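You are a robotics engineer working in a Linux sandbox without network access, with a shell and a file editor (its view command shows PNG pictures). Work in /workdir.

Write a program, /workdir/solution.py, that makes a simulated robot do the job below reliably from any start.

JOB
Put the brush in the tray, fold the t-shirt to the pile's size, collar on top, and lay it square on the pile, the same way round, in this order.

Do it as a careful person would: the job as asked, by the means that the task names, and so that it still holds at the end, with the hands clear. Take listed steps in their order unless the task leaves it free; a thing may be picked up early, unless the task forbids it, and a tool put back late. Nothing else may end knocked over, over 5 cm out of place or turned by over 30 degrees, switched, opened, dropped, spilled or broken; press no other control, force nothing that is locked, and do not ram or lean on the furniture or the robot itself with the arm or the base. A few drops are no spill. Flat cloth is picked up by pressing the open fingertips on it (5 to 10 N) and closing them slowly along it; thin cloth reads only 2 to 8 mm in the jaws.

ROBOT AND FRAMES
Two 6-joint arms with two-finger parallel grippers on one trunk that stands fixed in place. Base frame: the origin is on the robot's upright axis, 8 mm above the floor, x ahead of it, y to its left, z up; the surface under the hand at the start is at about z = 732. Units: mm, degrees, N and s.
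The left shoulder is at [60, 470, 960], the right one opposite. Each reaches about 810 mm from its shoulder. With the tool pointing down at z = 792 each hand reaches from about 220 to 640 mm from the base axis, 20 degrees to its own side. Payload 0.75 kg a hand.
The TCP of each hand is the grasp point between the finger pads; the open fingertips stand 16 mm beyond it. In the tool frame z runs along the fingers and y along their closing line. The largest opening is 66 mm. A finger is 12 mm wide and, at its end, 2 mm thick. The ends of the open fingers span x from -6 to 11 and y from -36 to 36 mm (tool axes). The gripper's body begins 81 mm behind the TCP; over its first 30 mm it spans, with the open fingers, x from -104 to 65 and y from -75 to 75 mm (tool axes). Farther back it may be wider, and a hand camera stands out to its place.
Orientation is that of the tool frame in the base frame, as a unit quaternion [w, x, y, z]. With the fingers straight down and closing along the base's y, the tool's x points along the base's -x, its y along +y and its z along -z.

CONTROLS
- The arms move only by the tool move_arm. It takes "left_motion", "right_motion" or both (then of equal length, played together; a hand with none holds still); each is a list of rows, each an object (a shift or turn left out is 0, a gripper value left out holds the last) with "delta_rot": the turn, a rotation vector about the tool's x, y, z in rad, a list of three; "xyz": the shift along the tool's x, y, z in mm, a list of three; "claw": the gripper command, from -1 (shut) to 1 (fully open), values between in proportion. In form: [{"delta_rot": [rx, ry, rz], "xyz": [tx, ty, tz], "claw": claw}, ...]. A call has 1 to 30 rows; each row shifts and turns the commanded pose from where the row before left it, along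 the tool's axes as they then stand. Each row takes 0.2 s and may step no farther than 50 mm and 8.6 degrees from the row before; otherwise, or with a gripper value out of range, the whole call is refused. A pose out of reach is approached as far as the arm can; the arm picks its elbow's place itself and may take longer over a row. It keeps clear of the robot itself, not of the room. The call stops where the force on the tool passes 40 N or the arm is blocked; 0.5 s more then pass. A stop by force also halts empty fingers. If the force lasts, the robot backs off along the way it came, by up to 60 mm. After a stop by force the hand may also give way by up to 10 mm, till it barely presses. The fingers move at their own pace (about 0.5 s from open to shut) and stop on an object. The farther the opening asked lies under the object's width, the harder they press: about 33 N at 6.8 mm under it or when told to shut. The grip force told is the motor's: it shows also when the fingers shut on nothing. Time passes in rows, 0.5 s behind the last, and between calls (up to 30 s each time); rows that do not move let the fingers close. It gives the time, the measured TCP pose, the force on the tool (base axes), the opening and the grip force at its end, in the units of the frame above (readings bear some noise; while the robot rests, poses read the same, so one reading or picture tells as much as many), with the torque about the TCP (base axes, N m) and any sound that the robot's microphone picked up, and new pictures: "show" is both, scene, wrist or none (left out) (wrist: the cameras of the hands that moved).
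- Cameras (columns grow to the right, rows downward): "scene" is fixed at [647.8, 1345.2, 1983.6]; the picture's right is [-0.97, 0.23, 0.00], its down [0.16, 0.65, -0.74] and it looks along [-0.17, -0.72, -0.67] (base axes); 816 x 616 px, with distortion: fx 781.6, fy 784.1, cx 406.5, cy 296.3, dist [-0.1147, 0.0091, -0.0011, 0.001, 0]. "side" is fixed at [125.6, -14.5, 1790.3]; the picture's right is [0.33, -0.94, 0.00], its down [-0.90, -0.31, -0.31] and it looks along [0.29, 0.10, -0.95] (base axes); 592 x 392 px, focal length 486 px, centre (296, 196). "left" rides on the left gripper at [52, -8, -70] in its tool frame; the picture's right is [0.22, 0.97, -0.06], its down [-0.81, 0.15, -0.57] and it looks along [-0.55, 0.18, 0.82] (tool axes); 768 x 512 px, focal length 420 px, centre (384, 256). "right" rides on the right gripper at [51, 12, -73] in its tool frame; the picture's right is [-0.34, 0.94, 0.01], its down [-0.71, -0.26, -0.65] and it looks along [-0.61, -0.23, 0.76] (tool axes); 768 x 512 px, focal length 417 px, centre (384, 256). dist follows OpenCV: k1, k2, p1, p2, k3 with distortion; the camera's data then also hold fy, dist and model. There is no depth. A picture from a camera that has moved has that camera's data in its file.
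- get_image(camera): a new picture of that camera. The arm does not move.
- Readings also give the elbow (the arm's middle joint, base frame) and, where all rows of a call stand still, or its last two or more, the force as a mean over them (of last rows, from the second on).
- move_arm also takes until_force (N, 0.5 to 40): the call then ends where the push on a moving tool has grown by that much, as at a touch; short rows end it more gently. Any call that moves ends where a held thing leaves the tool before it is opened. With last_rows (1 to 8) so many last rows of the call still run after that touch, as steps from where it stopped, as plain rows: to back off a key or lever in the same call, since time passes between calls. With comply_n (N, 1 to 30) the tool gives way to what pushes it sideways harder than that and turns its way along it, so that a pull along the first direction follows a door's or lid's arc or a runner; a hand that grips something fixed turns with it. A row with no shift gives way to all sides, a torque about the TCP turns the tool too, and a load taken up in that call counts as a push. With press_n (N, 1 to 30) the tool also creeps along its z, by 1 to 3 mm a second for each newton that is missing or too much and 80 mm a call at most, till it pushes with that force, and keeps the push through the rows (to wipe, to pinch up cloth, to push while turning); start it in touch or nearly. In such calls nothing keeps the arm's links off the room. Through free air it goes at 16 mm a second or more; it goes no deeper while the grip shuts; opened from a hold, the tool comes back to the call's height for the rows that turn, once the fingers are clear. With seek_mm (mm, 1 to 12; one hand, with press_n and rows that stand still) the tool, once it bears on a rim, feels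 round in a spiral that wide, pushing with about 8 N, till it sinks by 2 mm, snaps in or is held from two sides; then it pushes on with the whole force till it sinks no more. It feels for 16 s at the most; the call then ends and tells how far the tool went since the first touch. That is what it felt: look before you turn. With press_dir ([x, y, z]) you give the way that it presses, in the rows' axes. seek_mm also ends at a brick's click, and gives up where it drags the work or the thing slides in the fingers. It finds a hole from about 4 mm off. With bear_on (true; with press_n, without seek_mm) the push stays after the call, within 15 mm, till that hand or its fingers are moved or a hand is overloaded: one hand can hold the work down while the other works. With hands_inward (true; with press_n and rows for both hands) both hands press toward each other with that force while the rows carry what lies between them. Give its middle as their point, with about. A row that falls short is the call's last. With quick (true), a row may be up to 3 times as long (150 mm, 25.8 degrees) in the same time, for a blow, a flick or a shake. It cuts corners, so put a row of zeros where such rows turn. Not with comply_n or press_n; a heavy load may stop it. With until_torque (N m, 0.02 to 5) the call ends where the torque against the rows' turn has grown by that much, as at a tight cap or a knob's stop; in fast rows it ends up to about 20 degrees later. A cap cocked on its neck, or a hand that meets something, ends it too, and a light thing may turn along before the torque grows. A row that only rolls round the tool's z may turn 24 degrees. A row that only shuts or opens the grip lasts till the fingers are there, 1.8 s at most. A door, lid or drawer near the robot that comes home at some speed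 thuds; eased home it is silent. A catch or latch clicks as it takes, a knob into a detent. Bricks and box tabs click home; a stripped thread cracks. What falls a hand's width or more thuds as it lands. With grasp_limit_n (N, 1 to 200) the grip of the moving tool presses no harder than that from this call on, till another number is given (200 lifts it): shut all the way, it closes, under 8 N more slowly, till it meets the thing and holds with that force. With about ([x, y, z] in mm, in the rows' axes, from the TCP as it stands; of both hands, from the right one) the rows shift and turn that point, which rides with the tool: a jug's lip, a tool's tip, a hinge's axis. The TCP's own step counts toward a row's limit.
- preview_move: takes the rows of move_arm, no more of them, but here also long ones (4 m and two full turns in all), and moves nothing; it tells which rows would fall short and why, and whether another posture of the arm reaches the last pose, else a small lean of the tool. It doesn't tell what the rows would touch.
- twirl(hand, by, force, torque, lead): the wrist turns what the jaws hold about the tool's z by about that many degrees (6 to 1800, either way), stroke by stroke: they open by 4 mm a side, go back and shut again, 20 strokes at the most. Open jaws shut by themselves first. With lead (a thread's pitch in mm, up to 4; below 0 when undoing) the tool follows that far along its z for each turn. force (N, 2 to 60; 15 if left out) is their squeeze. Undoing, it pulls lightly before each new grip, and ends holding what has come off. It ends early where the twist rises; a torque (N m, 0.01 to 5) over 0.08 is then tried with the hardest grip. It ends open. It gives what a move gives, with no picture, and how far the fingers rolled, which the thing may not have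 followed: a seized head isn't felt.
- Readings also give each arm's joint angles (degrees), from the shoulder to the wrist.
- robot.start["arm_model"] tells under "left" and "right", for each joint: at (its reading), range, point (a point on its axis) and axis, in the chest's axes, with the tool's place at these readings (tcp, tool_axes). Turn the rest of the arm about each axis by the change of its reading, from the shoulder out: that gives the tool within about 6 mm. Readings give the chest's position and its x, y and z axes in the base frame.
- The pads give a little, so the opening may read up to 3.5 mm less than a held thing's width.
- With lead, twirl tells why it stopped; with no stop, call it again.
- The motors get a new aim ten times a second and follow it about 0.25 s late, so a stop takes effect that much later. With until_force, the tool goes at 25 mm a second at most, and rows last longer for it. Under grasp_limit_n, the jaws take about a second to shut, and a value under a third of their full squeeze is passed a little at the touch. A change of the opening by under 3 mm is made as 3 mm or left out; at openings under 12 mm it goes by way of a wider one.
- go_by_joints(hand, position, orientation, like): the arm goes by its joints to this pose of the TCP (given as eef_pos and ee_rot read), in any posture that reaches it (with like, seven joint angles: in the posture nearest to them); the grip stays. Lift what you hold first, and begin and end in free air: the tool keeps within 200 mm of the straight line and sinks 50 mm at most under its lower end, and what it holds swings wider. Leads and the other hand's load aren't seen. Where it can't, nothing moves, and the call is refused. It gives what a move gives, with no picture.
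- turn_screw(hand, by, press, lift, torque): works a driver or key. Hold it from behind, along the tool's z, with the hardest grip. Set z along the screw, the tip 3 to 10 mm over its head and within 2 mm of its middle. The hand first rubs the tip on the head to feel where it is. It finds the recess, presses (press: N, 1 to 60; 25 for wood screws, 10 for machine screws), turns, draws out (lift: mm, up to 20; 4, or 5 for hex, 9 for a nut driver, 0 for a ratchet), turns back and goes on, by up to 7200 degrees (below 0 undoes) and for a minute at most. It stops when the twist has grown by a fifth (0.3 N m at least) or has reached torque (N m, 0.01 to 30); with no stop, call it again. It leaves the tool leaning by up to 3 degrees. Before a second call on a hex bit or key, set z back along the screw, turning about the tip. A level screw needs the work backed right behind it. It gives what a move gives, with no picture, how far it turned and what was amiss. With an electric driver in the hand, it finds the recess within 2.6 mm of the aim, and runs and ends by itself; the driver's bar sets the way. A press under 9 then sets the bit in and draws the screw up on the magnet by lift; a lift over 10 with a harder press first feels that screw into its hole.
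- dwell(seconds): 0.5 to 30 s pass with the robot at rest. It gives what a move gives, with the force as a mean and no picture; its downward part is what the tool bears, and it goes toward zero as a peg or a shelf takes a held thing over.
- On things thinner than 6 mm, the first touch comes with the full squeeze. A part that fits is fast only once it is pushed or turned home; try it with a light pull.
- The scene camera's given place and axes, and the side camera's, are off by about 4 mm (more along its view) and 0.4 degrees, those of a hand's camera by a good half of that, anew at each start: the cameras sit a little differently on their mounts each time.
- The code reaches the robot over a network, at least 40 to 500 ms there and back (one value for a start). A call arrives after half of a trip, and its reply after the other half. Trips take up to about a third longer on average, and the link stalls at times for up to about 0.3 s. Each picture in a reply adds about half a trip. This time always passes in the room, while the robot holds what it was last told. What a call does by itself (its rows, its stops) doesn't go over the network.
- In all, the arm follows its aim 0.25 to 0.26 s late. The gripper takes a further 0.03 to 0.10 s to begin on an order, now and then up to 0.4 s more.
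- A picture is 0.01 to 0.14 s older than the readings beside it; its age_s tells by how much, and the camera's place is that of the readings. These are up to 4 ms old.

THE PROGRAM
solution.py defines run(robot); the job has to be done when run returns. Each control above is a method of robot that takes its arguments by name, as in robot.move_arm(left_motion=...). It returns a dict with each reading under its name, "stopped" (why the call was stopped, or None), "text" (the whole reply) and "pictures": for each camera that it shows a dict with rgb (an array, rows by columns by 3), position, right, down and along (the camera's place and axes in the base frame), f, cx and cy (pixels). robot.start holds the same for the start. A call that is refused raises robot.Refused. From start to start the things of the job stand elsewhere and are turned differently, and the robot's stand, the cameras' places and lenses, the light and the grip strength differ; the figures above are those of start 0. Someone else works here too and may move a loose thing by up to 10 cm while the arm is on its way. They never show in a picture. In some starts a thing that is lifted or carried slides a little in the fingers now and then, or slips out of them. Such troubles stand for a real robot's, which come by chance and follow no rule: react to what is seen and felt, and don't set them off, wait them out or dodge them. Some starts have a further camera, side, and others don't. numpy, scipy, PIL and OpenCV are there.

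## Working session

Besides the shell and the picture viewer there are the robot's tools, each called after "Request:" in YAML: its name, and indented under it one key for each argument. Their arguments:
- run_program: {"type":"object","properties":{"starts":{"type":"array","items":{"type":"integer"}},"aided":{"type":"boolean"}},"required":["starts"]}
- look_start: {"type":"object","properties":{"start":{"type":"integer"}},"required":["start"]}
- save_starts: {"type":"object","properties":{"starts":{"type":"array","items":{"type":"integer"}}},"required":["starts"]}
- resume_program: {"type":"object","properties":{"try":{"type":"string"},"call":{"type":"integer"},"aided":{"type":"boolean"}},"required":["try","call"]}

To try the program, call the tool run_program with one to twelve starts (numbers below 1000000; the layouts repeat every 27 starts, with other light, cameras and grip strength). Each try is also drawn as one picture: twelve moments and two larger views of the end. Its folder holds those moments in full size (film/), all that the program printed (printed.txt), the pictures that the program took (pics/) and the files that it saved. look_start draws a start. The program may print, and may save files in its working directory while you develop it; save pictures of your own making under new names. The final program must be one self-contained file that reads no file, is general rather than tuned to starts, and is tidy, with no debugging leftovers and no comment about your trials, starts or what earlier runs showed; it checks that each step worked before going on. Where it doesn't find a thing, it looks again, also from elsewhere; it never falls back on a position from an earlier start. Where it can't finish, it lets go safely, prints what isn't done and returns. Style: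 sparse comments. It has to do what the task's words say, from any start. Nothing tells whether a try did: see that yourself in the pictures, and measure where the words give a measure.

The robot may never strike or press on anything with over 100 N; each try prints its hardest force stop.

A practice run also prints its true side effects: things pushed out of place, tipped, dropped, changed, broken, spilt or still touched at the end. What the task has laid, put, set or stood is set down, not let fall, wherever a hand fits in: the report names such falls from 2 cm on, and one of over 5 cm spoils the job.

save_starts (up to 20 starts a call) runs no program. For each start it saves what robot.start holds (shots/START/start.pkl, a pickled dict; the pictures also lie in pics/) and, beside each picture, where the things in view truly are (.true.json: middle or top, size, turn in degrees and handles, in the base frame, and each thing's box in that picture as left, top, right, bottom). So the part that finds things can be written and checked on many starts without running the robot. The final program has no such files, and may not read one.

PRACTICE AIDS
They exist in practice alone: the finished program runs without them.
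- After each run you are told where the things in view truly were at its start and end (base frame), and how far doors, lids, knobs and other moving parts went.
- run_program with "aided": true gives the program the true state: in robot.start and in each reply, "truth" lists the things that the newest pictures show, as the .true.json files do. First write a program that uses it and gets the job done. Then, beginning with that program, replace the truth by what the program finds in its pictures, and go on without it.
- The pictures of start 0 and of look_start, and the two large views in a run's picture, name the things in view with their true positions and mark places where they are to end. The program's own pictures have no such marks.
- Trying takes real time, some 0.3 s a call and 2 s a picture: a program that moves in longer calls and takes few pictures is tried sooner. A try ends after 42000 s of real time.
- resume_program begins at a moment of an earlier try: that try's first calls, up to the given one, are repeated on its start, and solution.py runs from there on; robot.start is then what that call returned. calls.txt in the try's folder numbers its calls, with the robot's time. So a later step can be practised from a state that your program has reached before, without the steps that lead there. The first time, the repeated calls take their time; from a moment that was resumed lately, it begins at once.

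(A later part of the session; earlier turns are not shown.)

Request:
run_program:
  starts: [0]
  aided: true

```text
start 0: the program ran to its end; ended at 133 s after 103 calls; force stops 0; side effects: none; picture: runs/016_start0/film.png
truly, at the start (base frame, mm): brush middle [715.0, -241.0, 752.0], turned -118.0 degrees; tray top [277.0, 380.0, 736.0], turned -86.0 degrees; blue work t-shirt middle [431.0, 59.0, 737.0], its own corners (two of the hem, then the upper outer ends) [[301.0, -164.0, 734.0], [274.0, 263.0, 735.0], [377.0, 375.0, 735.0], [417.0, -262.0, 735.0]], the middle of its top edge [283.0, 49.0, 741.0], 59% lying open; tray middle [277.0, 380.0, 743.0], turned -86.0 degrees; folded blue work t-shirt middle [423.0, -415.0, 764.0], turned -88.0 degrees; folded blue work t-shirt middle [435.0, -427.0, 743.0], turned -91.0 degrees
truly, at the end (base frame, mm): brush middle [279.0, 378.0, 756.0], turned -176.0 degrees; tray top [277.0, 380.0, 736.0], turned -86.0 degrees; blue work t-shirt middle [431.0, 59.0, 737.0], its own corners (two of the hem, then the upper outer ends) [[301.0, -164.0, 734.0], [274.0, 263.0, 734.0], [377.0, 375.0, 735.0], [417.0, -262.0, 735.0]], the middle of its top edge [283.0, 49.0, 741.0], 59% lying open; folded blue work t-shirt middle [423.0, -415.0, 764.0], turned -88.0 degrees; folded blue work t-shirt middle [435.0, -427.0, 743.0], turned -91.0 degrees; tray middle [277.0, 380.0, 743.0], turned -86.0 degrees; glasses case middle [687.0, -477.0, 751.0], turned -80.0 degrees
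== survey #19 t=19/20 zt+4 s[-3  0  0][308 654] p[-6  1  0][290 222] b[-5  1  0] t[-3 -1  0]
   ! 39 stow_brush ['right hand out of reach, approached as far as the arm can: row 3 (row 3: joint 2 at its end (1 is at the shoulder); short by 5.0 mm and 0.0 degrees)']
   ! 57 stow_brush ['right hand out of reach, approached as far as the arm can: row 3 (row 3: joint 2 at its end (1 is at the shoulder); short by 6.0 mm and 0.0 degrees)']
== stow_brush #103 t=133/122 zt+3 s[-2  0  0][309 656] p[-5  0  0][290 223] b[-4 -3  0] t[-3 -1  0]
```

```bash
cd /workdir && cat build.sh && wc -l src/* dev/*.py
```

```text
#!/bin/sh
cd /workdir; echo "$1" > dev/cfg.py; cat src/a_geom.py src/b_plan.py src/c_arms.py src/d_eyes.py src/e_job.py dev/spy.py dev/main.py > solution.py; python3 -c "exec(open('solution.py').read())"
   160 src/a_geom.py
   114 src/b_plan.py
   134 src/c_arms.py
   299 src/d_eyes.py
   443 src/e_job.py
    22 dev/cal.py
    21 dev/camerr.py
     1 dev/cfg.py
    22 dev/col.py
    21 dev/e1.py
    18 dev/e10.py
    18 dev/e2.py
    22 dev/e3.py
    19 dev/e4.py
    20 dev/e5.py
    20 dev/e6.py
    20 dev/e7.py
    21 dev/e8.py
    31 dev/e9.py
    47 dev/kin.py
    77 dev/lib.py
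    46 dev/main.py
    14 dev/mont.py
    30 dev/seg.py
    52 dev/spy.py
    34 dev/study.py
    11 dev/study2.py
    13 dev/study3.py
    21 dev/tmpl.py
    17 dev/tools.py
    19 dev/truth.py
    19 dev/view.py
    48 dev/vis0.py
  1874 total
```

```bash
cd /workdir && cat src/a_geom.py src/b_plan.py
```

```text
"""Put the brush in the tray, fold the t-shirt with both hands and lay it on the pile."""
import itertools
from collections import namedtuple

import cv2
import numpy as np
from scipy.spatial.transform import Rotation

HANDS = ("left", "right")
SIDE = {"left": 1, "right": -1}
UP = np.array([0.0, 0.0, 1.0])

SHOULDER = {h: np.array([60.0, 470.0 * SIDE[h], 960.0]) for h in HANDS}
UPPER_ARM, FOREARM, WRIST_TO_TIP, TCP_TO_TIP, OPEN = 305.9, 300.0, 216.0, 16.0, 66.0
DECK_FRONT, DECK_TOP, TABLE_HEIGHT = 168.0, 842.0, 736.0
UNFIT = 1000.0
LOWEST_UPPER_ARM = np.radians(8.8)
HAND_CORNERS = np.array([[65, 0, -82], [-104, 0, -112], [-125, 0, -150], [0, 75, -100], [0, -75, -100],
                         [0, 50, -45], [0, -50, -45], [40, 0, -230], [-40, 0, -230]])

# A hand's pose is given by the point between its fingertips and the tool's axes.
Pose = namedtuple("Pose", "tip axes")


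class Trouble(Exception):
    """A step cannot be finished."""


# ---------------------------------------------------------------- geometry

def dot(a, b):
    return (a * b).sum(-1)


def norm(a):
    return np.linalg.norm(a, axis=-1)


def wrap(angle, period=360):
    return (angle + period / 2) % period - period / 2


def heading(angle):
    return np.array([np.cos(np.radians(angle)), np.sin(np.radians(angle))])


def bearing(v):
    return np.degrees(np.arctan2(v[1], v[0]))


def point(xy, z):
    return np.array([xy[0], xy[1], z], float)


def turn(axis, angle):
    return Rotation.from_euler(axis, angle, degrees=True).as_matrix()


def down(yaw=0, pitch=0, roll=0):
    """Fingers down, the camera looking toward yaw; pitch leans them that way, roll to the left of it."""
    return turn("z", yaw) @ np.diag([-1.0, 1.0, -1.0]) @ turn("YX", [-pitch, -roll])


def to_world(place, local):
    """A place is x, y and a heading; local points lie along that heading and to its left."""
    c, s = heading(place[2])
    return np.asarray(local, float) @ np.array([[c, s], [-s, c]]) + place[:2]


def to_local(place, xy):
    c, s = heading(place[2])
    return (np.asarray(xy, float) - place[:2]) @ np.array([[c, -s], [s, c]])


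def shifted(place, ahead, left=0, angle=0):
    return np.append(to_world(place, (ahead, left)), place[2] + angle)


def mirrored(half):
    return np.array(half + [(a, -b) for a, b in half[::-1] if b], float)


def rectangle(length, width, corner=0.5):
    a, b = length / 2, width / 2
    return mirrored([(a, b - corner), (a - corner, b), (corner - a, b), (-a, b - corner)])


def nearest_on(outline, points):
    """For each point: how deep it lies inside a counter-clockwise outline, the nearest spot and its inward normal."""
    edge = np.roll(outline, -1, 0) - outline
    d = points[:, None] - outline
    offsets = d - np.clip(dot(d, edge) / dot(edge, edge), 0, 1)[..., None] * edge
    offset = offsets[np.arange(len(points)), dot(offsets, offsets).argmin(1)]
    left = edge[:, 0] * d[..., 1] > edge[:, 1] * d[..., 0]
    crossed = ((d[..., 1] < 0) != (d[..., 1] < edge[:, 1])) & (left == (edge[:, 1] > 0))
    depth = np.where(crossed.sum(1) % 2, 1, -1) * (norm(offset) + 1e-9)
    return depth, points - offset, offset / depth[:, None]


def gap_between(a, b):
    """Clearance between two convex outlines; a may be a stack of shifted copies."""
    first = a.reshape(-1, *a.shape[-2:])[0]
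    edges = np.vstack([np.roll(p, -1, 0) - p for p in (first, b)])
    normals = (edges[:, ::-1] * [1, -1] / norm(edges)[:, None]).T
    pa, pb = a @ normals, b @ normals
    return np.maximum(pa.min(-2) - pb.max(0), pb.min(0) - pa.max(-2)).max(-1)


def linkage(hand, tip, axes):
    """A point and the axis of each joint, elbow up, for these poses."""
    along, shoulder = np.broadcast_to(axes[..., 2], tip.shape), SHOULDER[hand]
    wrist = tip - WRIST_TO_TIP * along
    d = wrist - shoulder
    r, span = norm(d[..., :2]), norm(d)
    fold = np.arccos(np.clip((span ** 2 + FOREARM ** 2 - UPPER_ARM ** 2) / (2 * span * FOREARM), -1, 1))
    slope, out = (np.arctan2(d[..., 2], r) - fold)[..., None], d * [1, 1, 0] / r[..., None]
    ahead, beside = np.cos(slope) * out + np.sin(slope) * UP, np.cross(UP, out)
    hinge = np.cross(ahead, along) + 1e-9 * beside
    return ((shoulder, shoulder, wrist - FOREARM * ahead, wrist, wrist, wrist),
            (UP, beside, beside, ahead, hinge / norm(hinge)[..., None], along))


def misread(joints, errors):
    """Turn and shift from where a hand is read to where it is, given six joint offsets and the base's shift."""
    turns = Rotation.from_rotvec(np.array(joints[1]) * errors[:6, None], degrees=True).as_matrix()
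    swing, shift = np.eye(3), errors[6:]
    for pivot, step in zip(joints[0], turns):
        swing, shift = swing @ step, shift + swing @ (pivot - step @ pivot)
    return swing, shift


def slack(hand, tip, axes):
    """Room (about mm) left to the arm's reach and to the wrist's limits."""
    pivots, (_, beside, _, ahead, hinge, along) = linkage(hand, tip, axes)
    d = pivots[-1] - pivots[0]
    r, z, span = norm(d[..., :2]), d[..., 2], norm(d)
    from_elbow = np.hypot(r - UPPER_ARM * np.cos(LOWEST_UPPER_ARM), z - UPPER_ARM * np.sin(LOWEST_UPPER_ARM))
    reach = np.where(np.arctan2(z, r) > LOWEST_UPPER_ARM, UPPER_ARM + FOREARM - span, FOREARM - from_elbow)
    roll, bend, twist = np.degrees(np.arccos(np.clip([dot(hinge, beside), dot(along, ahead),
                                                      dot(hinge, axes[..., 1])], -1, 1)))
    return np.min([reach, r - 90, span - 130, 2 * (140 - roll), 3 * (122 - bend), 4 * (bend - 8), 2 * (166 - twist)], 0)


def box(place, half, top):
    """An obstacle, as a function that gives the distance of points from it."""
    def distance(points):
        beside = abs(to_local(np.asarray(place), points[..., :2])) - half
        return np.maximum(np.maximum(beside[..., 0], beside[..., 1]), points[..., 2] - top)
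    return distance


def deck(points):
    return np.maximum(points[..., 0] - DECK_FRONT, points[..., 2] - DECK_TOP)


def strain(hand, tip, axes, obstacles):
    """Cost of a pose: nothing with room to spare, steeply more toward the arm's limits and toward obstacles."""
    corners = tip[..., None, :] + HAND_CORNERS @ np.swapaxes(axes, -1, -2)
    room = np.min([slack(hand, tip, axes)] + [2 * distance(corners).min(-1) for distance in (deck, *obstacles)], 0)
    return (np.maximum(35 - room, 0) / 20) ** 2 + (room < 5) * UNFIT


# ---------------------------------------------------------------- two-handed routes

# One station of both hands along a fold line. The place's heading points from that line into the
# shirt; roll is the lean wanted in that direction, and leeway how far the hands may depart from it.
Station = namedtuple("Station", "place z roll leeway")

ROLLS, PITCHES, SKEWS = np.arange(-10, 81, 10), np.arange(-20, 41, 10), np.arange(-30, 31, 10)
LEANS = {h: np.array([[[[turn("y", -roll) @ down(facing * SIDE[h] + skew, pitch) for skew in SKEWS]
                        for pitch in PITCHES] for roll in ROLLS] for facing in (-90, 90)]) for h in HANDS}
LEAN_STEPS = [np.where(abs(d) > most, UNFIT, (d / scale) ** 2) for d, scale, most in (
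    (ROLLS[:, None] - ROLLS, 25, 20), (PITCHES[:, None] - PITCHES, 8, 10), (SKEWS[:, None] - SKEWS, 14, 10))]


def cheapest_leans(costs):
    """Cheapest smooth sequence through costs[station, facing, roll, pitch, skew]."""
    totals = [costs[0]]
    for cost in costs[1:]:
        best = totals[-1]
        for step in LEAN_STEPS:
            best = (np.moveaxis(best, 1, -1)[..., None] + step).min(-2)
        totals.append(best + cost)
    picks, change = [], 0
    for total in totals[::-1]:
        facing, i, j, k = pick = np.unravel_index(np.argmin(total + change), total.shape)
        picks.append(pick)
        change = sum(np.ix_(1e9 * (np.arange(2) != facing), LEAN_STEPS[0][i], LEAN_STEPS[1][j], LEAN_STEPS[2][k]))
    return totals[-1].min(), picks[::-1]


def route(stations, grips, obstacles):
    """Cost and poses of both hands through the stations; grips tells where each holds along the line."""
    frames = turn("z", [[s.place[2]] for s in stations])
    roll, pitch, skew = np.ix_(ROLLS, PITCHES, SKEWS)
    liking = np.array([((roll - s.roll) / (s.leeway + 0.3)) ** 2 + (skew / (s.leeway + 12)) ** 2
                       + (pitch / (2 * s.leeway + 22)) ** 2 for s in stations])[:, None]
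    tips, costs, bulge = {}, {}, {}
    for h in HANDS:
        tips[h] = np.array([point(to_world(s.place, (0, grips[h])), s.z) for s in stations])
        axes = frames[:, None, None, None, None] @ LEANS[h]
        everywhere = np.broadcast_to(tips[h][:, None, None, None, None], axes.shape[:-1])
        costs[h] = liking + strain(h, everywhere, axes, obstacles)
        bulge[h] = (-SIDE[h] * LEANS[h][..., 1, :] @ HAND_CORNERS.T).max(-1)
    between = grips["left"] - grips["right"] - 12
    options = []
    for share in (0.3, 0.4, 0.5, 0.6, 0.7):
        options.append({h: cheapest_leans(costs[h] + UNFIT * (bulge[h] > part * between))
                        for h, part in zip(HANDS, (share, 1 - share))})
    best = min(options, key=lambda o: o["left"][0] + o["right"][0])
    poses = {h: [Pose(tip, frame @ LEANS[h][pick]) for tip, frame, pick in zip(tips[h], frames, best[h][1])]
             for h in HANDS}
    return best["left"][0] + best["right"][0], poses


# Rows of: distance ahead of the folded shirt's middle, height, roll, leeway.
# LAY lowers the hanging shirt in a Z, so that both sides end up under its front. TAKE slides under its near edge.
HALF_WIDTH = 114
LAY = [(-150, 415, 35, 40), (-30, 365, 40, 40), (34, 298, 45, 35), (97, 228, 50, 30), (80, 174, 50, 30),
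       (-3, 127, 40, 25), (-60, 74, 40, 20), (-90, 22, 40, 12)]
TAKE = [(-HALF_WIDTH - 5, 70, 40, 20), (-HALF_WIDTH - 5, 16, 40, 8), (25 - HALF_WIDTH, 2, 40, 6), (-82, 70, 40, 30)]


def stations_over(place, z, rows):
    return [Station(shifted(place, ahead), z + height, roll, leeway) for ahead, height, roll, leeway in rows]


def first_fold(line, spot, z):
    """Stations that pinch the flat shirt on a fold line, lift and turn it, and lay it down at spot."""
    lay = stations_over(spot, z, LAY)
    lift = [Station(line + share * (lay[0].place - line), z + 60 + (lay[0].z - z - 60) * share ** 1.3, min(35, 70 * share), 35)
            for share in (0, 0.2, 0.4, 0.6, 0.8)]
    return [Station(line, z + 45, 0, 10), Station(line, z - 8, 0, 0)] + lift + lay


def second_fold(spot, goal, z, top):
    """Stations that take the folded shirt by its near edge, lift it clear and lay it on the pile."""
    lay, high = stations_over(goal, top, LAY), shifted(spot, -100)
    lift = [Station(shifted(spot, -55), z + 250, 45, 35), Station(high, z + 400, 40, 40),
            Station((high + lay[0].place) / 2, lay[0].z + 25, 40, 40)]
    return stations_over(spot, z, TAKE) + lift + lay


# ---------------------------------------------------------------- sliding the pile

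GYRATION = 100.0


def slide(place, spot, path):
    """The places that the pile passes when a spot on it is drawn along a path; it swings in behind like a trailer."""
    angle, places, instability = place[2], [], 0
    for here, step in zip(path, np.diff(path, axis=0, prepend=path[:1])):
        arm = to_world(np.array([0, 0, angle]), spot) / (GYRATION ** 2 + dot(spot, spot))
        angle += np.degrees(arm[0] * step[1] - arm[1] * step[0])
        instability = max(0, instability - arm @ step)
        places.append(np.append(here - to_world(np.array([0, 0, angle]), spot), angle))
    return np.array(places), instability


def best_stroke(place, goal, outline, room, reach):
    """The spot to press and the places passed, for a stroke that brings the pile nearest to goal."""
    s = np.linspace(0, 1, 31)[:, None]
    options = []
    for along, across, bow in itertools.product(np.arange(-90, 91, 22.5), range(-60, 61, 20), (0, 0.1, -0.1, 0.2, -0.2)):
        spot = np.array([along, across])
        start, end = to_world(place, spot), to_world(goal, spot)
        path = start + s * (end - start) + 4 * s * (1 - s) * bow * (end - start)[::-1] * (1, -1)
        places, instability = slide(place, spot, path)
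        gaps = np.array([room(to_world(p, outline)).min() for p in places[::2]])
        cost = (wrap(places[-1, 2] - goal[2]) / 4) ** 2 + (2 * instability) ** 2 + abs(bow) + (norm(spot) / 200) ** 2
        cost += (max(0, min(25, gaps[0], gaps[-1]) - gaps.min()) / 4) ** 2 + reach(path[::10])
        cost += (max(0, min(place[0], goal[0]) - places[:, 0].min()) / 15) ** 2
        options.append((cost, spot, places))
    return min(options, key=lambda o: o[0])[1:]
```

```bash
cd /workdir && cat src/c_arms.py
```

```text
# ---------------------------------------------------------------- moving the arms

def glide(a, b, share):
    swing = Rotation.from_matrix(a.axes.T @ b.axes).as_rotvec()
    return Pose(a.tip + share * (b.tip - a.tip), a.axes @ Rotation.from_rotvec(share * swing).as_matrix())


def raised(pose, by):
    return Pose(pose.tip + by * UP, pose.axes)


def withdrawn(pose, by):
    return Pose(pose.tip - by * pose.axes[:, 2], pose.axes)


def gaping(pose, width):
    """The pose that keeps a leaning hand's lower fingertip in place when it opens to this width."""
    across = pose.axes[:, 1] * np.sign(pose.axes[2, 1])
    return Pose(pose.tip + max(width - 8, 0) / 2 * across, pose.axes)


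def lean_and_yaw(axes):
    pivot = np.cross(axes[:, 2], UP)
    lean = pivot / max(norm(pivot), 1e-9) * np.arccos(np.clip(-axes[2, 2], -1, 1))
    return lean, bearing(-Rotation.from_rotvec(-lean).apply(axes[:, 0]))


def flight(hand, a, b, floor, obstacles):
    """Waypoints from a to b that stay above floor and turn the wrist the way its limits allow."""
    (lean_a, yaw_a), (lean_b, yaw_b) = lean_and_yaw(a.axes), lean_and_yaw(b.axes)
    start, end = (point(p.tip, max(p.tip[2], floor)) for p in (a, b))
    s = np.linspace(0, 1, 25)[:, None]
    arch, short = 4 * s * (1 - s), wrap(yaw_b - yaw_a)
    options = []
    for sweep, upright, bow in itertools.product((short, short - 360 * np.sign(short)), (0, 1), (0, 70, -70)):
        tips = start + s * (end - start) + arch * (bow, 0, 0)
        leans = Rotation.from_rotvec((lean_a + s * (lean_b - lean_a)) * (1 - upright * arch))
        axes = leans.as_matrix() @ turn("z", yaw_a + s * sweep) @ down()
        cost = strain(hand, tips, axes, obstacles).mean() + abs(sweep) / 100 + 0.2 * upright + abs(bow) / 300
        options.append((cost, [Pose(*p) for p in zip(tips, axes)]))
    return min(options, key=lambda o: o[0])[1] + [b]


class Arms:
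    """Moves the hands to true poses, allowing for the joint offsets that the cameras have shown."""

    def __init__(self, robot, belief):
        self.robot, self.belief, self.state = robot, belief, robot.start
        self.command = {h: self.reading(h) for h in HANDS}

    def reading(self, hand):
        axes = Rotation.from_quat(np.roll(self.state[hand + "_ee_rot"], -1)).as_matrix()
        return Pose(np.array(self.state[hand + "_eef_pos"]) + TCP_TO_TIP * axes[:, 2], axes)

    def as_true(self, hand, read):
        swing, shift = misread(linkage(hand, *read), self.belief[hand + " arm"])
        return Pose(swing @ read.tip + shift, swing @ read.axes)

    def as_read(self, hand, true):
        swing, shift = misread(linkage(hand, *true), -self.belief[hand + " arm"])
        return Pose(swing @ true.tip + shift, swing @ true.axes)

    def pose(self, hand):
        return self.as_true(hand, self.reading(hand))

    def aim(self, hand):
        return self.as_true(hand, self.command[hand])

    def width(self, hand):
        return self.state[hand + "_width"]

    def push(self, hand):
        return self.state[hand + "_ft_force"][2]

    def play(self, paths, widths=None):
        """One row for each pose, as read, of the paths. Tells whether all of them ran."""
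        count = len(next(iter(paths.values())))
        for first in range(0, count, 30):
            motions = {h + "_motion": [] for h in paths}
            for h, i in itertools.product(paths, range(first, min(first + 30, count))):
                a, b = self.command[h], paths[h][i]
                shift = b.tip - a.tip - TCP_TO_TIP * (b.axes - a.axes)[:, 2]
                row = {"xyz": (shift @ a.axes).round(4).tolist(),
                       "delta_rot": Rotation.from_matrix(a.axes.T @ b.axes).as_rotvec().round(7).tolist()}
                if widths:
                    row["claw"] = float(min(2 * widths[min(i, len(widths) - 1)] / OPEN - 1, 1))
                motions[h + "_motion"].append(row)
                self.command[h] = b
            self.state = self.robot.move_arm(**motions)
            if self.state["stopped"] or "out of reach" in self.state["text"]:
                self.command.update({h: self.reading(h) for h in paths})
                return False
        return True

    def follow(self, routes, step=45, width=None):
        """Takes the hands through their waypoints together, by at most step mm a row."""
        routes = {h: [self.command[h]] + [self.as_read(h, p) for p in waypoints] for h, waypoints in routes.items()}
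        lengths = np.max([[max(norm(b.tip - a.tip) / step, Rotation.from_matrix(a.axes.T @ b.axes).magnitude() / 0.14)
                           for a, b in zip(r, r[1:])] for r in routes.values()], 0) + 1e-6
        marks = np.append(0, np.cumsum(lengths))
        spots = np.linspace(0, marks[-1], int(np.ceil(marks[-1])) + 1)[1:]
        spots = np.interp(spots, marks, np.arange(len(marks))) - 1e-9
        paths = {h: [glide(r[int(s)], r[int(s) + 1], s % 1) for s in spots] for h, r in routes.items()}
        return self.play(paths, None if width is None else [width])

    def move(self, goals, **options):
        return self.follow({h: [goal] for h, goal in goals.items()}, **options)

    def grip(self, hand, width):
        self.play({hand: [self.command[hand]]}, [width])

    def settle(self, goals, within=3):
        """Makes up for most of what the soft joints leave the hands short of their goals."""
        off = {h: goal for h, goal in goals.items() if norm(self.pose(h).tip - goal.tip) > within}
        if off:
            self.command.update({h: glide(self.as_read(h, goal), self.reading(h), 0.7) for h, goal in off.items()})
            self.move(off, step=20)

    def fly(self, goals, floor, obstacles, width=None):
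        for step in (45, 20):
            if self.follow({h: flight(h, self.aim(h), goal, floor, obstacles) for h, goal in goals.items()}, step, width):
                return True
        return all(norm(self.pose(h).tip - goal.tip) < 25 for h, goal in goals.items())

    def touch_down(self, goals, force, most=30):
        """Lowers the hands slowly to where they should touch, and on until each bears down with about this force."""
        sunk = dict.fromkeys(goals, 0.5 * force)
        moving = goals
        while moving and self.move({h: raised(goals[h], -sunk[h]) for h in moving}, step=8):
            moving = [h for h in goals if self.push(h) < force - 2 and sunk[h] < most]
            sunk.update({h: sunk[h] + np.clip(0.7 * (force - self.push(h)), 4, 7) for h in moving})
        return sunk
```

```bash
cd /workdir && cat src/d_eyes.py
```

```text
# ---------------------------------------------------------------- seeing

HIDDEN, TABLE, CLOTH, WOOD, GREY, OTHER = range(6)
CELL = 5.0
FLOOR_PLAN = np.stack(np.meshgrid(np.arange(50, 1000, CELL), np.arange(-950, 700, CELL), indexing="ij"), -1)
FINGER = np.array([[x, y, 3] for x in (-8, 13) for y in (-3, 6)] + [[x, y, -60] for x in (-28, 28) for y in (-2, 45)])

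# Nominal outlines (mm, a collar toward +x) and the heights of foot and rim. The fit may stretch an outline
# along and across, raise its rim, taper it, and shift and turn its foot, each by about as much as give says.
Shape = namedtuple("Shape", "name label ground outline heights give")
SHIRT = Shape("t-shirt", CLOTH, (TABLE,), mirrored([(146, 0), (151, 50), (162, 69), (139, 112), (139, 214), (94, 214),
                                                    (20, 324), (-95, 251), (-82, 215), (-141, 215)]),
              (1, 6), (0.02, 0.02, 1, 0, 0, 0, 0))
PILE = Shape("pile", CLOTH, (TABLE,), mirrored([(131, 0), (136, 48), (146, 62), (131, 78), (120, 112), (-141, 108)]),
             (3, 37), (0.03, 0.03, 3, 0.02, 10, 10, 3))
FOLDED = Shape("folded t-shirt", CLOTH, (TABLE,), mirrored([(146, 0), (151, 50), (162, 69), (139, 114), (-141, 114)]),
               (2, 12), (0.04, 0.1, 4, 0.05, 0, 0, 0))
BRUSH = Shape("brush", WOOD, (TABLE, CLOTH, GREY), rectangle(125, 42, 3), (22, 34), (0.06, 0.06, 2, 0, 0, 0, 0))
TRAY = Shape("tray", GREY, (TABLE, CLOTH), rectangle(171, 85, 5), (2, 23), (0.06, 0.06, 2, 0, 0, 0, 0))


def grown(mask, size):
    return cv2.dilate(mask.astype(np.uint8), cv2.getStructuringElement(cv2.MORPH_ELLIPSE, (size, size))) > 0


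def opened(mask, size):
    return grown(~grown(~mask, size), size)


def covered(outline):
    cells = np.round((outline - FLOOR_PLAN[0, 0]) / CELL).astype(np.int32)
    return cv2.fillPoly(np.zeros(FLOOR_PLAN.shape[:2], np.uint8), [cells[:, ::-1].copy()], 1) > 0


def room_map(blocked):
    """A function giving the distance of points from the blocked cells of the floor plan."""
    room = CELL * cv2.distanceTransform((~blocked).astype(np.uint8), cv2.DIST_L2, 5)

    def at(xy):
        cells = np.round((xy - FLOOR_PLAN[0, 0]) / CELL).astype(int).clip(0, np.array(room.shape) - 1)
        return room[cells[..., 0], cells[..., 1]]
    return at


def commonest(samples):
    counts, bounds = np.histogram(samples[:, 0], 100, (-1, 1))
    peak = bounds[np.convolve(counts, [1, 2, 3, 2, 1], "same").argmax()] + 0.01
    return np.median(samples[abs(samples[:, 0] - peak) < 0.06], 0)


class Belief:
    """A Gaussian estimate of named groups of unknowns."""

    def __init__(self):
        self.mean, self.cov, self.slots = np.zeros(0), np.zeros((0, 0)), {}

    def __getitem__(self, name):
        return self.mean[self.slots[name]]

    def assume(self, name, mean, doubt):
        """Starts the leading unknowns of a group afresh."""
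        if name not in self.slots:
            self.slots[name] = len(self.mean) + np.arange(len(mean))
            self.mean, self.cov = np.pad(self.mean, (0, len(mean))), np.pad(self.cov, (0, len(mean)))
        slots = self.slots[name][:len(mean)]
        self.cov[slots], self.cov[:, slots] = 0, 0
        self.mean[slots], self.cov[slots, slots] = mean, np.square(doubt)

    def learn(self, rounds):
        """Gauss-Newton steps; each round lists terms (groups, function of them giving misfits in sigmas)."""
        prior, cov = self.mean, self.cov
        for terms in rounds:
            weight, pull = np.zeros_like(cov), np.zeros_like(prior)
            for names, misfit in terms:
                slots = np.concatenate([self.slots[n] for n in names])
                cuts = np.cumsum([len(self.slots[n]) for n in names])[:-1]
                free = cov[slots, slots] > 0
                errors = misfit(*np.split(self.mean[slots], cuts))
                slopes = np.array([misfit(*np.split(self.mean[slots] + nudge, cuts)) - errors
                                   for nudge in 1e-4 * np.eye(len(slots))[free]]) / 1e-4
                weight[np.ix_(slots[free], slots[free])] += slopes @ slopes.T
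                pull[slots[free]] -= slopes @ errors
            self.cov = np.linalg.solve(np.eye(len(cov)) + cov @ weight, cov)
            self.mean = prior + self.cov @ (pull + weight @ (self.mean - prior))


class View:
    """A picture, with its pixels sorted by colour, and the camera that took it."""

    def __init__(self, belief, name, picture, pose=None, width=OPEN):
        self.belief, self.name = belief, name
        self.groups = (name,) if pose is None else (name, name + " arm")
        self.joints = None if pose is None else linkage(name, *pose)
        self.position = np.array(picture["position"], float)
        self.axes = np.stack([picture[k] for k in ("right", "down", "along")], 1)
        self.focal = np.array([picture["f"], picture.get("fy") or picture["f"]])
        self.centre = np.array([picture["cx"], picture["cy"]]) - 0.5
        self.dist = np.zeros(5) if picture.get("dist") is None else np.array(picture["dist"], float)
        red, green, blue = np.log(cv2.split(cv2.GaussianBlur(picture["rgb"].astype(np.float32), (0, 0), 1.0) + 3))
        self.colours = np.dstack([blue - red, green - (red + blue) / 2, (red + green + blue) / 3])
        self.fingers = np.zeros(red.shape, np.uint8)
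        for side in () if pose is None else (-1, 1):
            finger = pose.tip + (FINGER + (0, width / 2, 0)) * (1, side, 1) @ pose.axes.T
            pixels = self.pixels((finger - self.position) @ self.axes)
            cv2.fillConvexPoly(self.fingers, cv2.convexHull(pixels.astype(np.int32)), 1)
        self.labels = None

    def camera(self, mount, arm=None):
        position = self.position + self.axes @ mount[3:]
        axes = self.axes @ Rotation.from_rotvec(mount[:3], degrees=True).as_matrix()
        swing, shift = (np.eye(3), 0) if arm is None else misread(self.joints, arm)
        return swing @ position + shift, swing @ axes

    def believed(self):
        return self.camera(*(self.belief[g] for g in self.groups))

    def pixels(self, d):
        x, y = np.moveaxis(d[..., :2] / np.maximum(d[..., 2:], 1), -1, 0)
        k1, k2, p1, p2, k3 = self.dist
        r = np.minimum(x * x + y * y, 1)
        scale = 1 + r * (k1 + r * (k2 + r * k3)) + np.clip(2 * (p1 * y + p2 * x), -0.1, 0.1)
        return np.stack([x * scale + p2 * r, y * scale + p1 * r], -1) * self.focal + self.centre

    def from_above(self, image, z):
        """The image laid out on the floor plan, as if all in it were at height z."""
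        position, axes = self.believed()
        pixels = self.pixels((FLOOR_PLAN - position[:2]) @ axes[:2] + (z - position[2]) * axes[2])
        return cv2.remap(image, pixels.clip(-9, 9999).astype(np.float32), None, cv2.INTER_NEAREST)

    def bright_colours(self, z):
        in_front = (abs(FLOOR_PLAN - (480, -60)) < (250, 520)).all(-1)
        colours = self.from_above(self.colours, z)[in_front]
        return colours[(colours[:, 2] > np.percentile(self.colours[..., 2], 90) - 0.8) & (abs(colours[:, 1]) < 0.22)]

    def classify(self, table, cloth):
        blue = (self.colours[..., 0] - table[0]) / (cloth[0] - table[0])
        green = self.colours[..., 1] - table[1] - blue.clip(0, 1) * (cloth[1] - table[1])
        light = self.colours[..., 2] - table[2]
        plain = abs(green) < 0.13
        rules = [(WOOD, (blue < -0.38) & (light > -1.0) & (abs(green) < 0.3)),
                 (TABLE, plain & (blue < 0.26) & (light > -0.7)),
                 (CLOTH, plain & (blue > 0.76) & (light > -0.7)),
                 (HIDDEN, self.fingers > 0),
                 (TABLE, plain & (blue < 0.15) & (light > -1.3)),
                 (CLOTH, plain & (blue > 0.82) & (light > -1.3)),
                 (GREY, plain & (blue > 0.3) & (light < 0))]
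        self.labels = np.select([r[1] for r in rules], [r[0] for r in rules], OTHER).astype(np.uint8)

    def edges(self, shape):
        """Pairs of lines of sight: on the border of a shape's colour, and a pixel farther in."""
        inner, outer = (cv2.distanceTransform((~opened(mask, 3)).astype(np.uint8), cv2.DIST_L2, 3)
                        for mask in (self.labels == shape.label, np.isin(self.labels, shape.ground)))
        inside = inner < outer
        edge = grown(inside, 3) & grown(~inside, 3) & (inner < 4) & (outer < 4) & grown(opened(inside, 9), 5)
        blurred = cv2.GaussianBlur(inside.astype(np.float32), (0, 0), 2.5)
        inward = np.stack([cv2.Sobel(blurred, -1, *order)[edge] for order in ((1, 0), (0, 1))], -1)
        pixels = np.argwhere(edge)[:, ::-1]
        if not len(pixels):
            return np.zeros((2, 0, 3))
        flat = (np.stack([pixels, pixels + inward]) - self.centre) / self.focal
        flat = cv2.undistortPoints(flat.reshape(-1, 1, 2), np.eye(3), self.dist).reshape(2, -1, 2)
        return np.dstack([flat, np.ones(flat.shape[:2])])


def hits(camera, rays, z):
    position, rays = camera[0], rays @ camera[1].T
    return position[:2] + rays[..., :2] * ((z - position[2]) / np.minimum(rays[..., 2], -0.05))[..., None]


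def on_shape(shape, values, table, camera, rays, level):
    """Where lines of sight pass a thing, in its outline's coordinates; level runs from its foot (0) to its rim (1)."""
    z = table + shape.heights[0] + level * (shape.heights[1] + values[5] - shape.heights[0])
    local = to_local(values, hits(camera, rays, z))
    local = np.where(np.less(level, 0.5)[..., None], to_local(values[7:], local), local) / values[3:5]
    return local * (1 - values[6] * local[..., :1] / 140 * (0, 1))


class Scene:
    """What is known of the table, the things on it, and the errors of the arms and cameras."""

    def __init__(self):
        self.belief, self.palettes = Belief(), {}
        self.belief.assume("table", [TABLE_HEIGHT], [10])
        for name in ("scene", "side"):
            self.belief.assume(name, np.zeros(6), [0.3, 0.3, 0.3, 3, 3, 6])
        for h in HANDS:
            self.belief.assume(h, np.zeros(6), [0.2, 0.2, 0.2, 1.5, 1.5, 3])
            self.belief.assume(h + " arm", np.zeros(9), [3, 2, 2, 5, 2, 4, 4, 4, 3])
            tips = [SHOULDER[h] + point(r * heading(-SIDE[h] * a), -200) for r in (380, 560) for a in (10, 50)]
            self.belief.learn([[self.nearly_true(h, Pose(tip, down())) for tip in tips]])

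    @staticmethod
    def nearly_true(hand, pose):
        def misfit(errors):
            swing, shift = misread(linkage(hand, *pose), errors)
            return (swing @ pose.tip + shift - pose.tip) / 6
        return (hand + " arm",), misfit

    @property
    def table(self):
        return self.belief["table"][0]

    def place(self, shape):
        return self.belief[shape.name][:3]

    def outline(self, shape):
        return to_world(self.place(shape), shape.outline * self.belief[shape.name][3:5])

    def size(self, shape):
        return np.ptp(shape.outline, axis=0) * self.belief[shape.name][3:5]

    def top(self, shape):
        return self.table + shape.heights[1] + self.belief[shape.name][5] + 3

    def learn_colours(self, views):
        """Each camera's colours of the table and the cloth: the commonest warm one and the commonest blue one."""
        for name in {v.name for v in views}:
            colours = np.vstack([v.bright_colours(self.table) for v in views if v.name == name])
            warm = colours[colours[:, 0] < 0.03]
            table = commonest(warm) if len(warm) > 100 else np.array([-0.25, 0.03, 4.9])
            blue = colours[colours[:, 0] > table[0] + 0.42]
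            self.palettes[name] = table, commonest(blue) if len(blue) > 100 else table + (0.6, -0.05, 0)
        for view in views:
            view.classify(*self.palettes[view.name])

    def search(self, shape, views, near=None, within=150, angles=range(-90, 90, 10), besides=()):
        """The best score (1 is perfect) and place for a shape in the views seen from above."""
        labels = np.array([v.from_above(v.labels, self.table + 0.8 * shape.heights[1]) for v in views])
        yes, no = (labels == shape.label).sum(0), (np.isin(labels, (TABLE, CLOTH)) & (labels != shape.label)).sum(0)
        evidence = ((yes - no) / np.maximum(yes + no, 1)).astype(np.float32)
        for other in besides:
            evidence[covered(self.outline(other))] = 0
        allowed = True if near is None else norm(FLOOR_PLAN - near[:2]) < within
        radius = int(norm(shape.outline).max() / CELL) + 6
        window = CELL * np.mgrid[-radius:radius + 1, -radius:radius + 1].reshape(2, -1).T
        depth = nearest_on(shape.outline, window)[0].reshape(2 * radius + 1, -1)
        found = []
        for angle in angles:
            turned = cv2.warpAffine(depth, cv2.getRotationMatrix2D((radius, radius), angle, 1), depth.shape, borderValue=-99)
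            inside, around = (cv2.filter2D(evidence, -1, part / part.sum(), borderType=cv2.BORDER_CONSTANT)
                              for part in (turned > 5, abs(turned + 16) < 10))
            scores = np.minimum(inside, (inside - around) / 2) * allowed
            found.append((scores.max(), *FLOOR_PLAN.reshape(-1, 2)[scores.argmax()], angle))
        return max(found)[0], np.array(max(found)[1:])

    def edge_term(self, shape, view, rays, gate):
        """Matches a view's edges to a thing's outline, about one for every 8 mm, and gives their misfit."""
        values, camera, levels = self.belief[shape.name], view.believed(), np.linspace(0, 1, 4)
        passing = on_shape(shape, values, self.table, camera, rays[:, :, None], levels)
        _, keep = np.unique(np.round(passing[0, :, -1] / 10) @ (1, 1000), return_index=True)
        keep = keep[norm(passing[0, keep, -1]) < norm(shape.outline).max() + 2 * gate + 40]
        rays, (spots, inner) = rays[0, keep], passing[:, keep].reshape(2, -1, 2)
        depth, spot, normal = nearest_on(shape.outline, spots)
        level = depth.reshape(-1, 4).argmax(1)
        pick = 4 * np.arange(len(level)) + level
        inward = (inner - spots)[pick]
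        steepness = -(rays @ camera[1][2]) / norm(rays)
        good = (abs(depth[pick]) < 2 * gate) & (steepness > 0.3) & (dot(inward, normal[pick]) > 0.7 * norm(inward))
        rays, level, pick = rays[good], levels[level[good]], pick[good]
        grain = (camera[0][2] - self.table) / steepness[good] ** 2 / view.focal[0]
        sigma = np.hypot(3 + 40 * shape.give[3], 2 * grain) * np.hypot(1, 2 * depth[pick] / gate) * max(1, gate / 12)

        def misfit(values, table, *errors):
            return dot(on_shape(shape, values, table, view.camera(*errors), rays, level) - spot[pick], normal[pick]) / sigma
        return (shape.name, "table", *view.groups), misfit, depth[pick]

    def refine(self, shape, views, gates=(14, 8, 5, 4)):
        """Fits all unknowns to the shape's edges in these views; gives about how many of them agree."""
        edges = [(view, view.edges(shape)) for view in views]
        self.belief.learn([self.edge_term(shape, *edge, gate)[:2] for edge in edges] for gate in gates)
        return sum(np.exp(-(self.edge_term(shape, *edge, 4)[2] / 2.5) ** 2).sum() for edge in edges)

    def suppose(self, shape, place):
        if shape.name not in self.belief.slots:
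            self.belief.assume(shape.name, [0, 0, 0, 1, 1, 0, 0, 0, 0, 0], [0, 0, 0, *shape.give])
        self.belief.assume(shape.name, place, [20, 20, 10])

    def find(self, shape, views, gates=(14, 8, 5, 4), turns=(0,), **where):
        """Searches for a shape and fits it; of several turns, keeps the one that its edges bear out."""
        score, place = self.search(shape, views, **where)
        self.score = score
        if score < 0.58:
            return False
        self.suppose(shape, place)
        belief, fits = self.belief, []
        mean, cov = belief.mean, belief.cov
        for angle in turns:
            belief.mean, belief.cov = mean.copy(), cov.copy()
            self.suppose(shape, place + (0, 0, angle))
            fits.append((self.refine(shape, views, gates), belief.mean, belief.cov))
        self.fits = [round(f[0]) for f in fits]
        _, belief.mean, belief.cov = max(fits, key=lambda fit: fit[0])
        return True

    def seen_clear(self, views):
        """The cells of the floor plan that some view shows as table, cloth or brush."""
        return np.any([opened(np.isin(v.from_above(v.labels, self.table), (TABLE, CLOTH, WOOD)), 3) for v in views], 0)
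```

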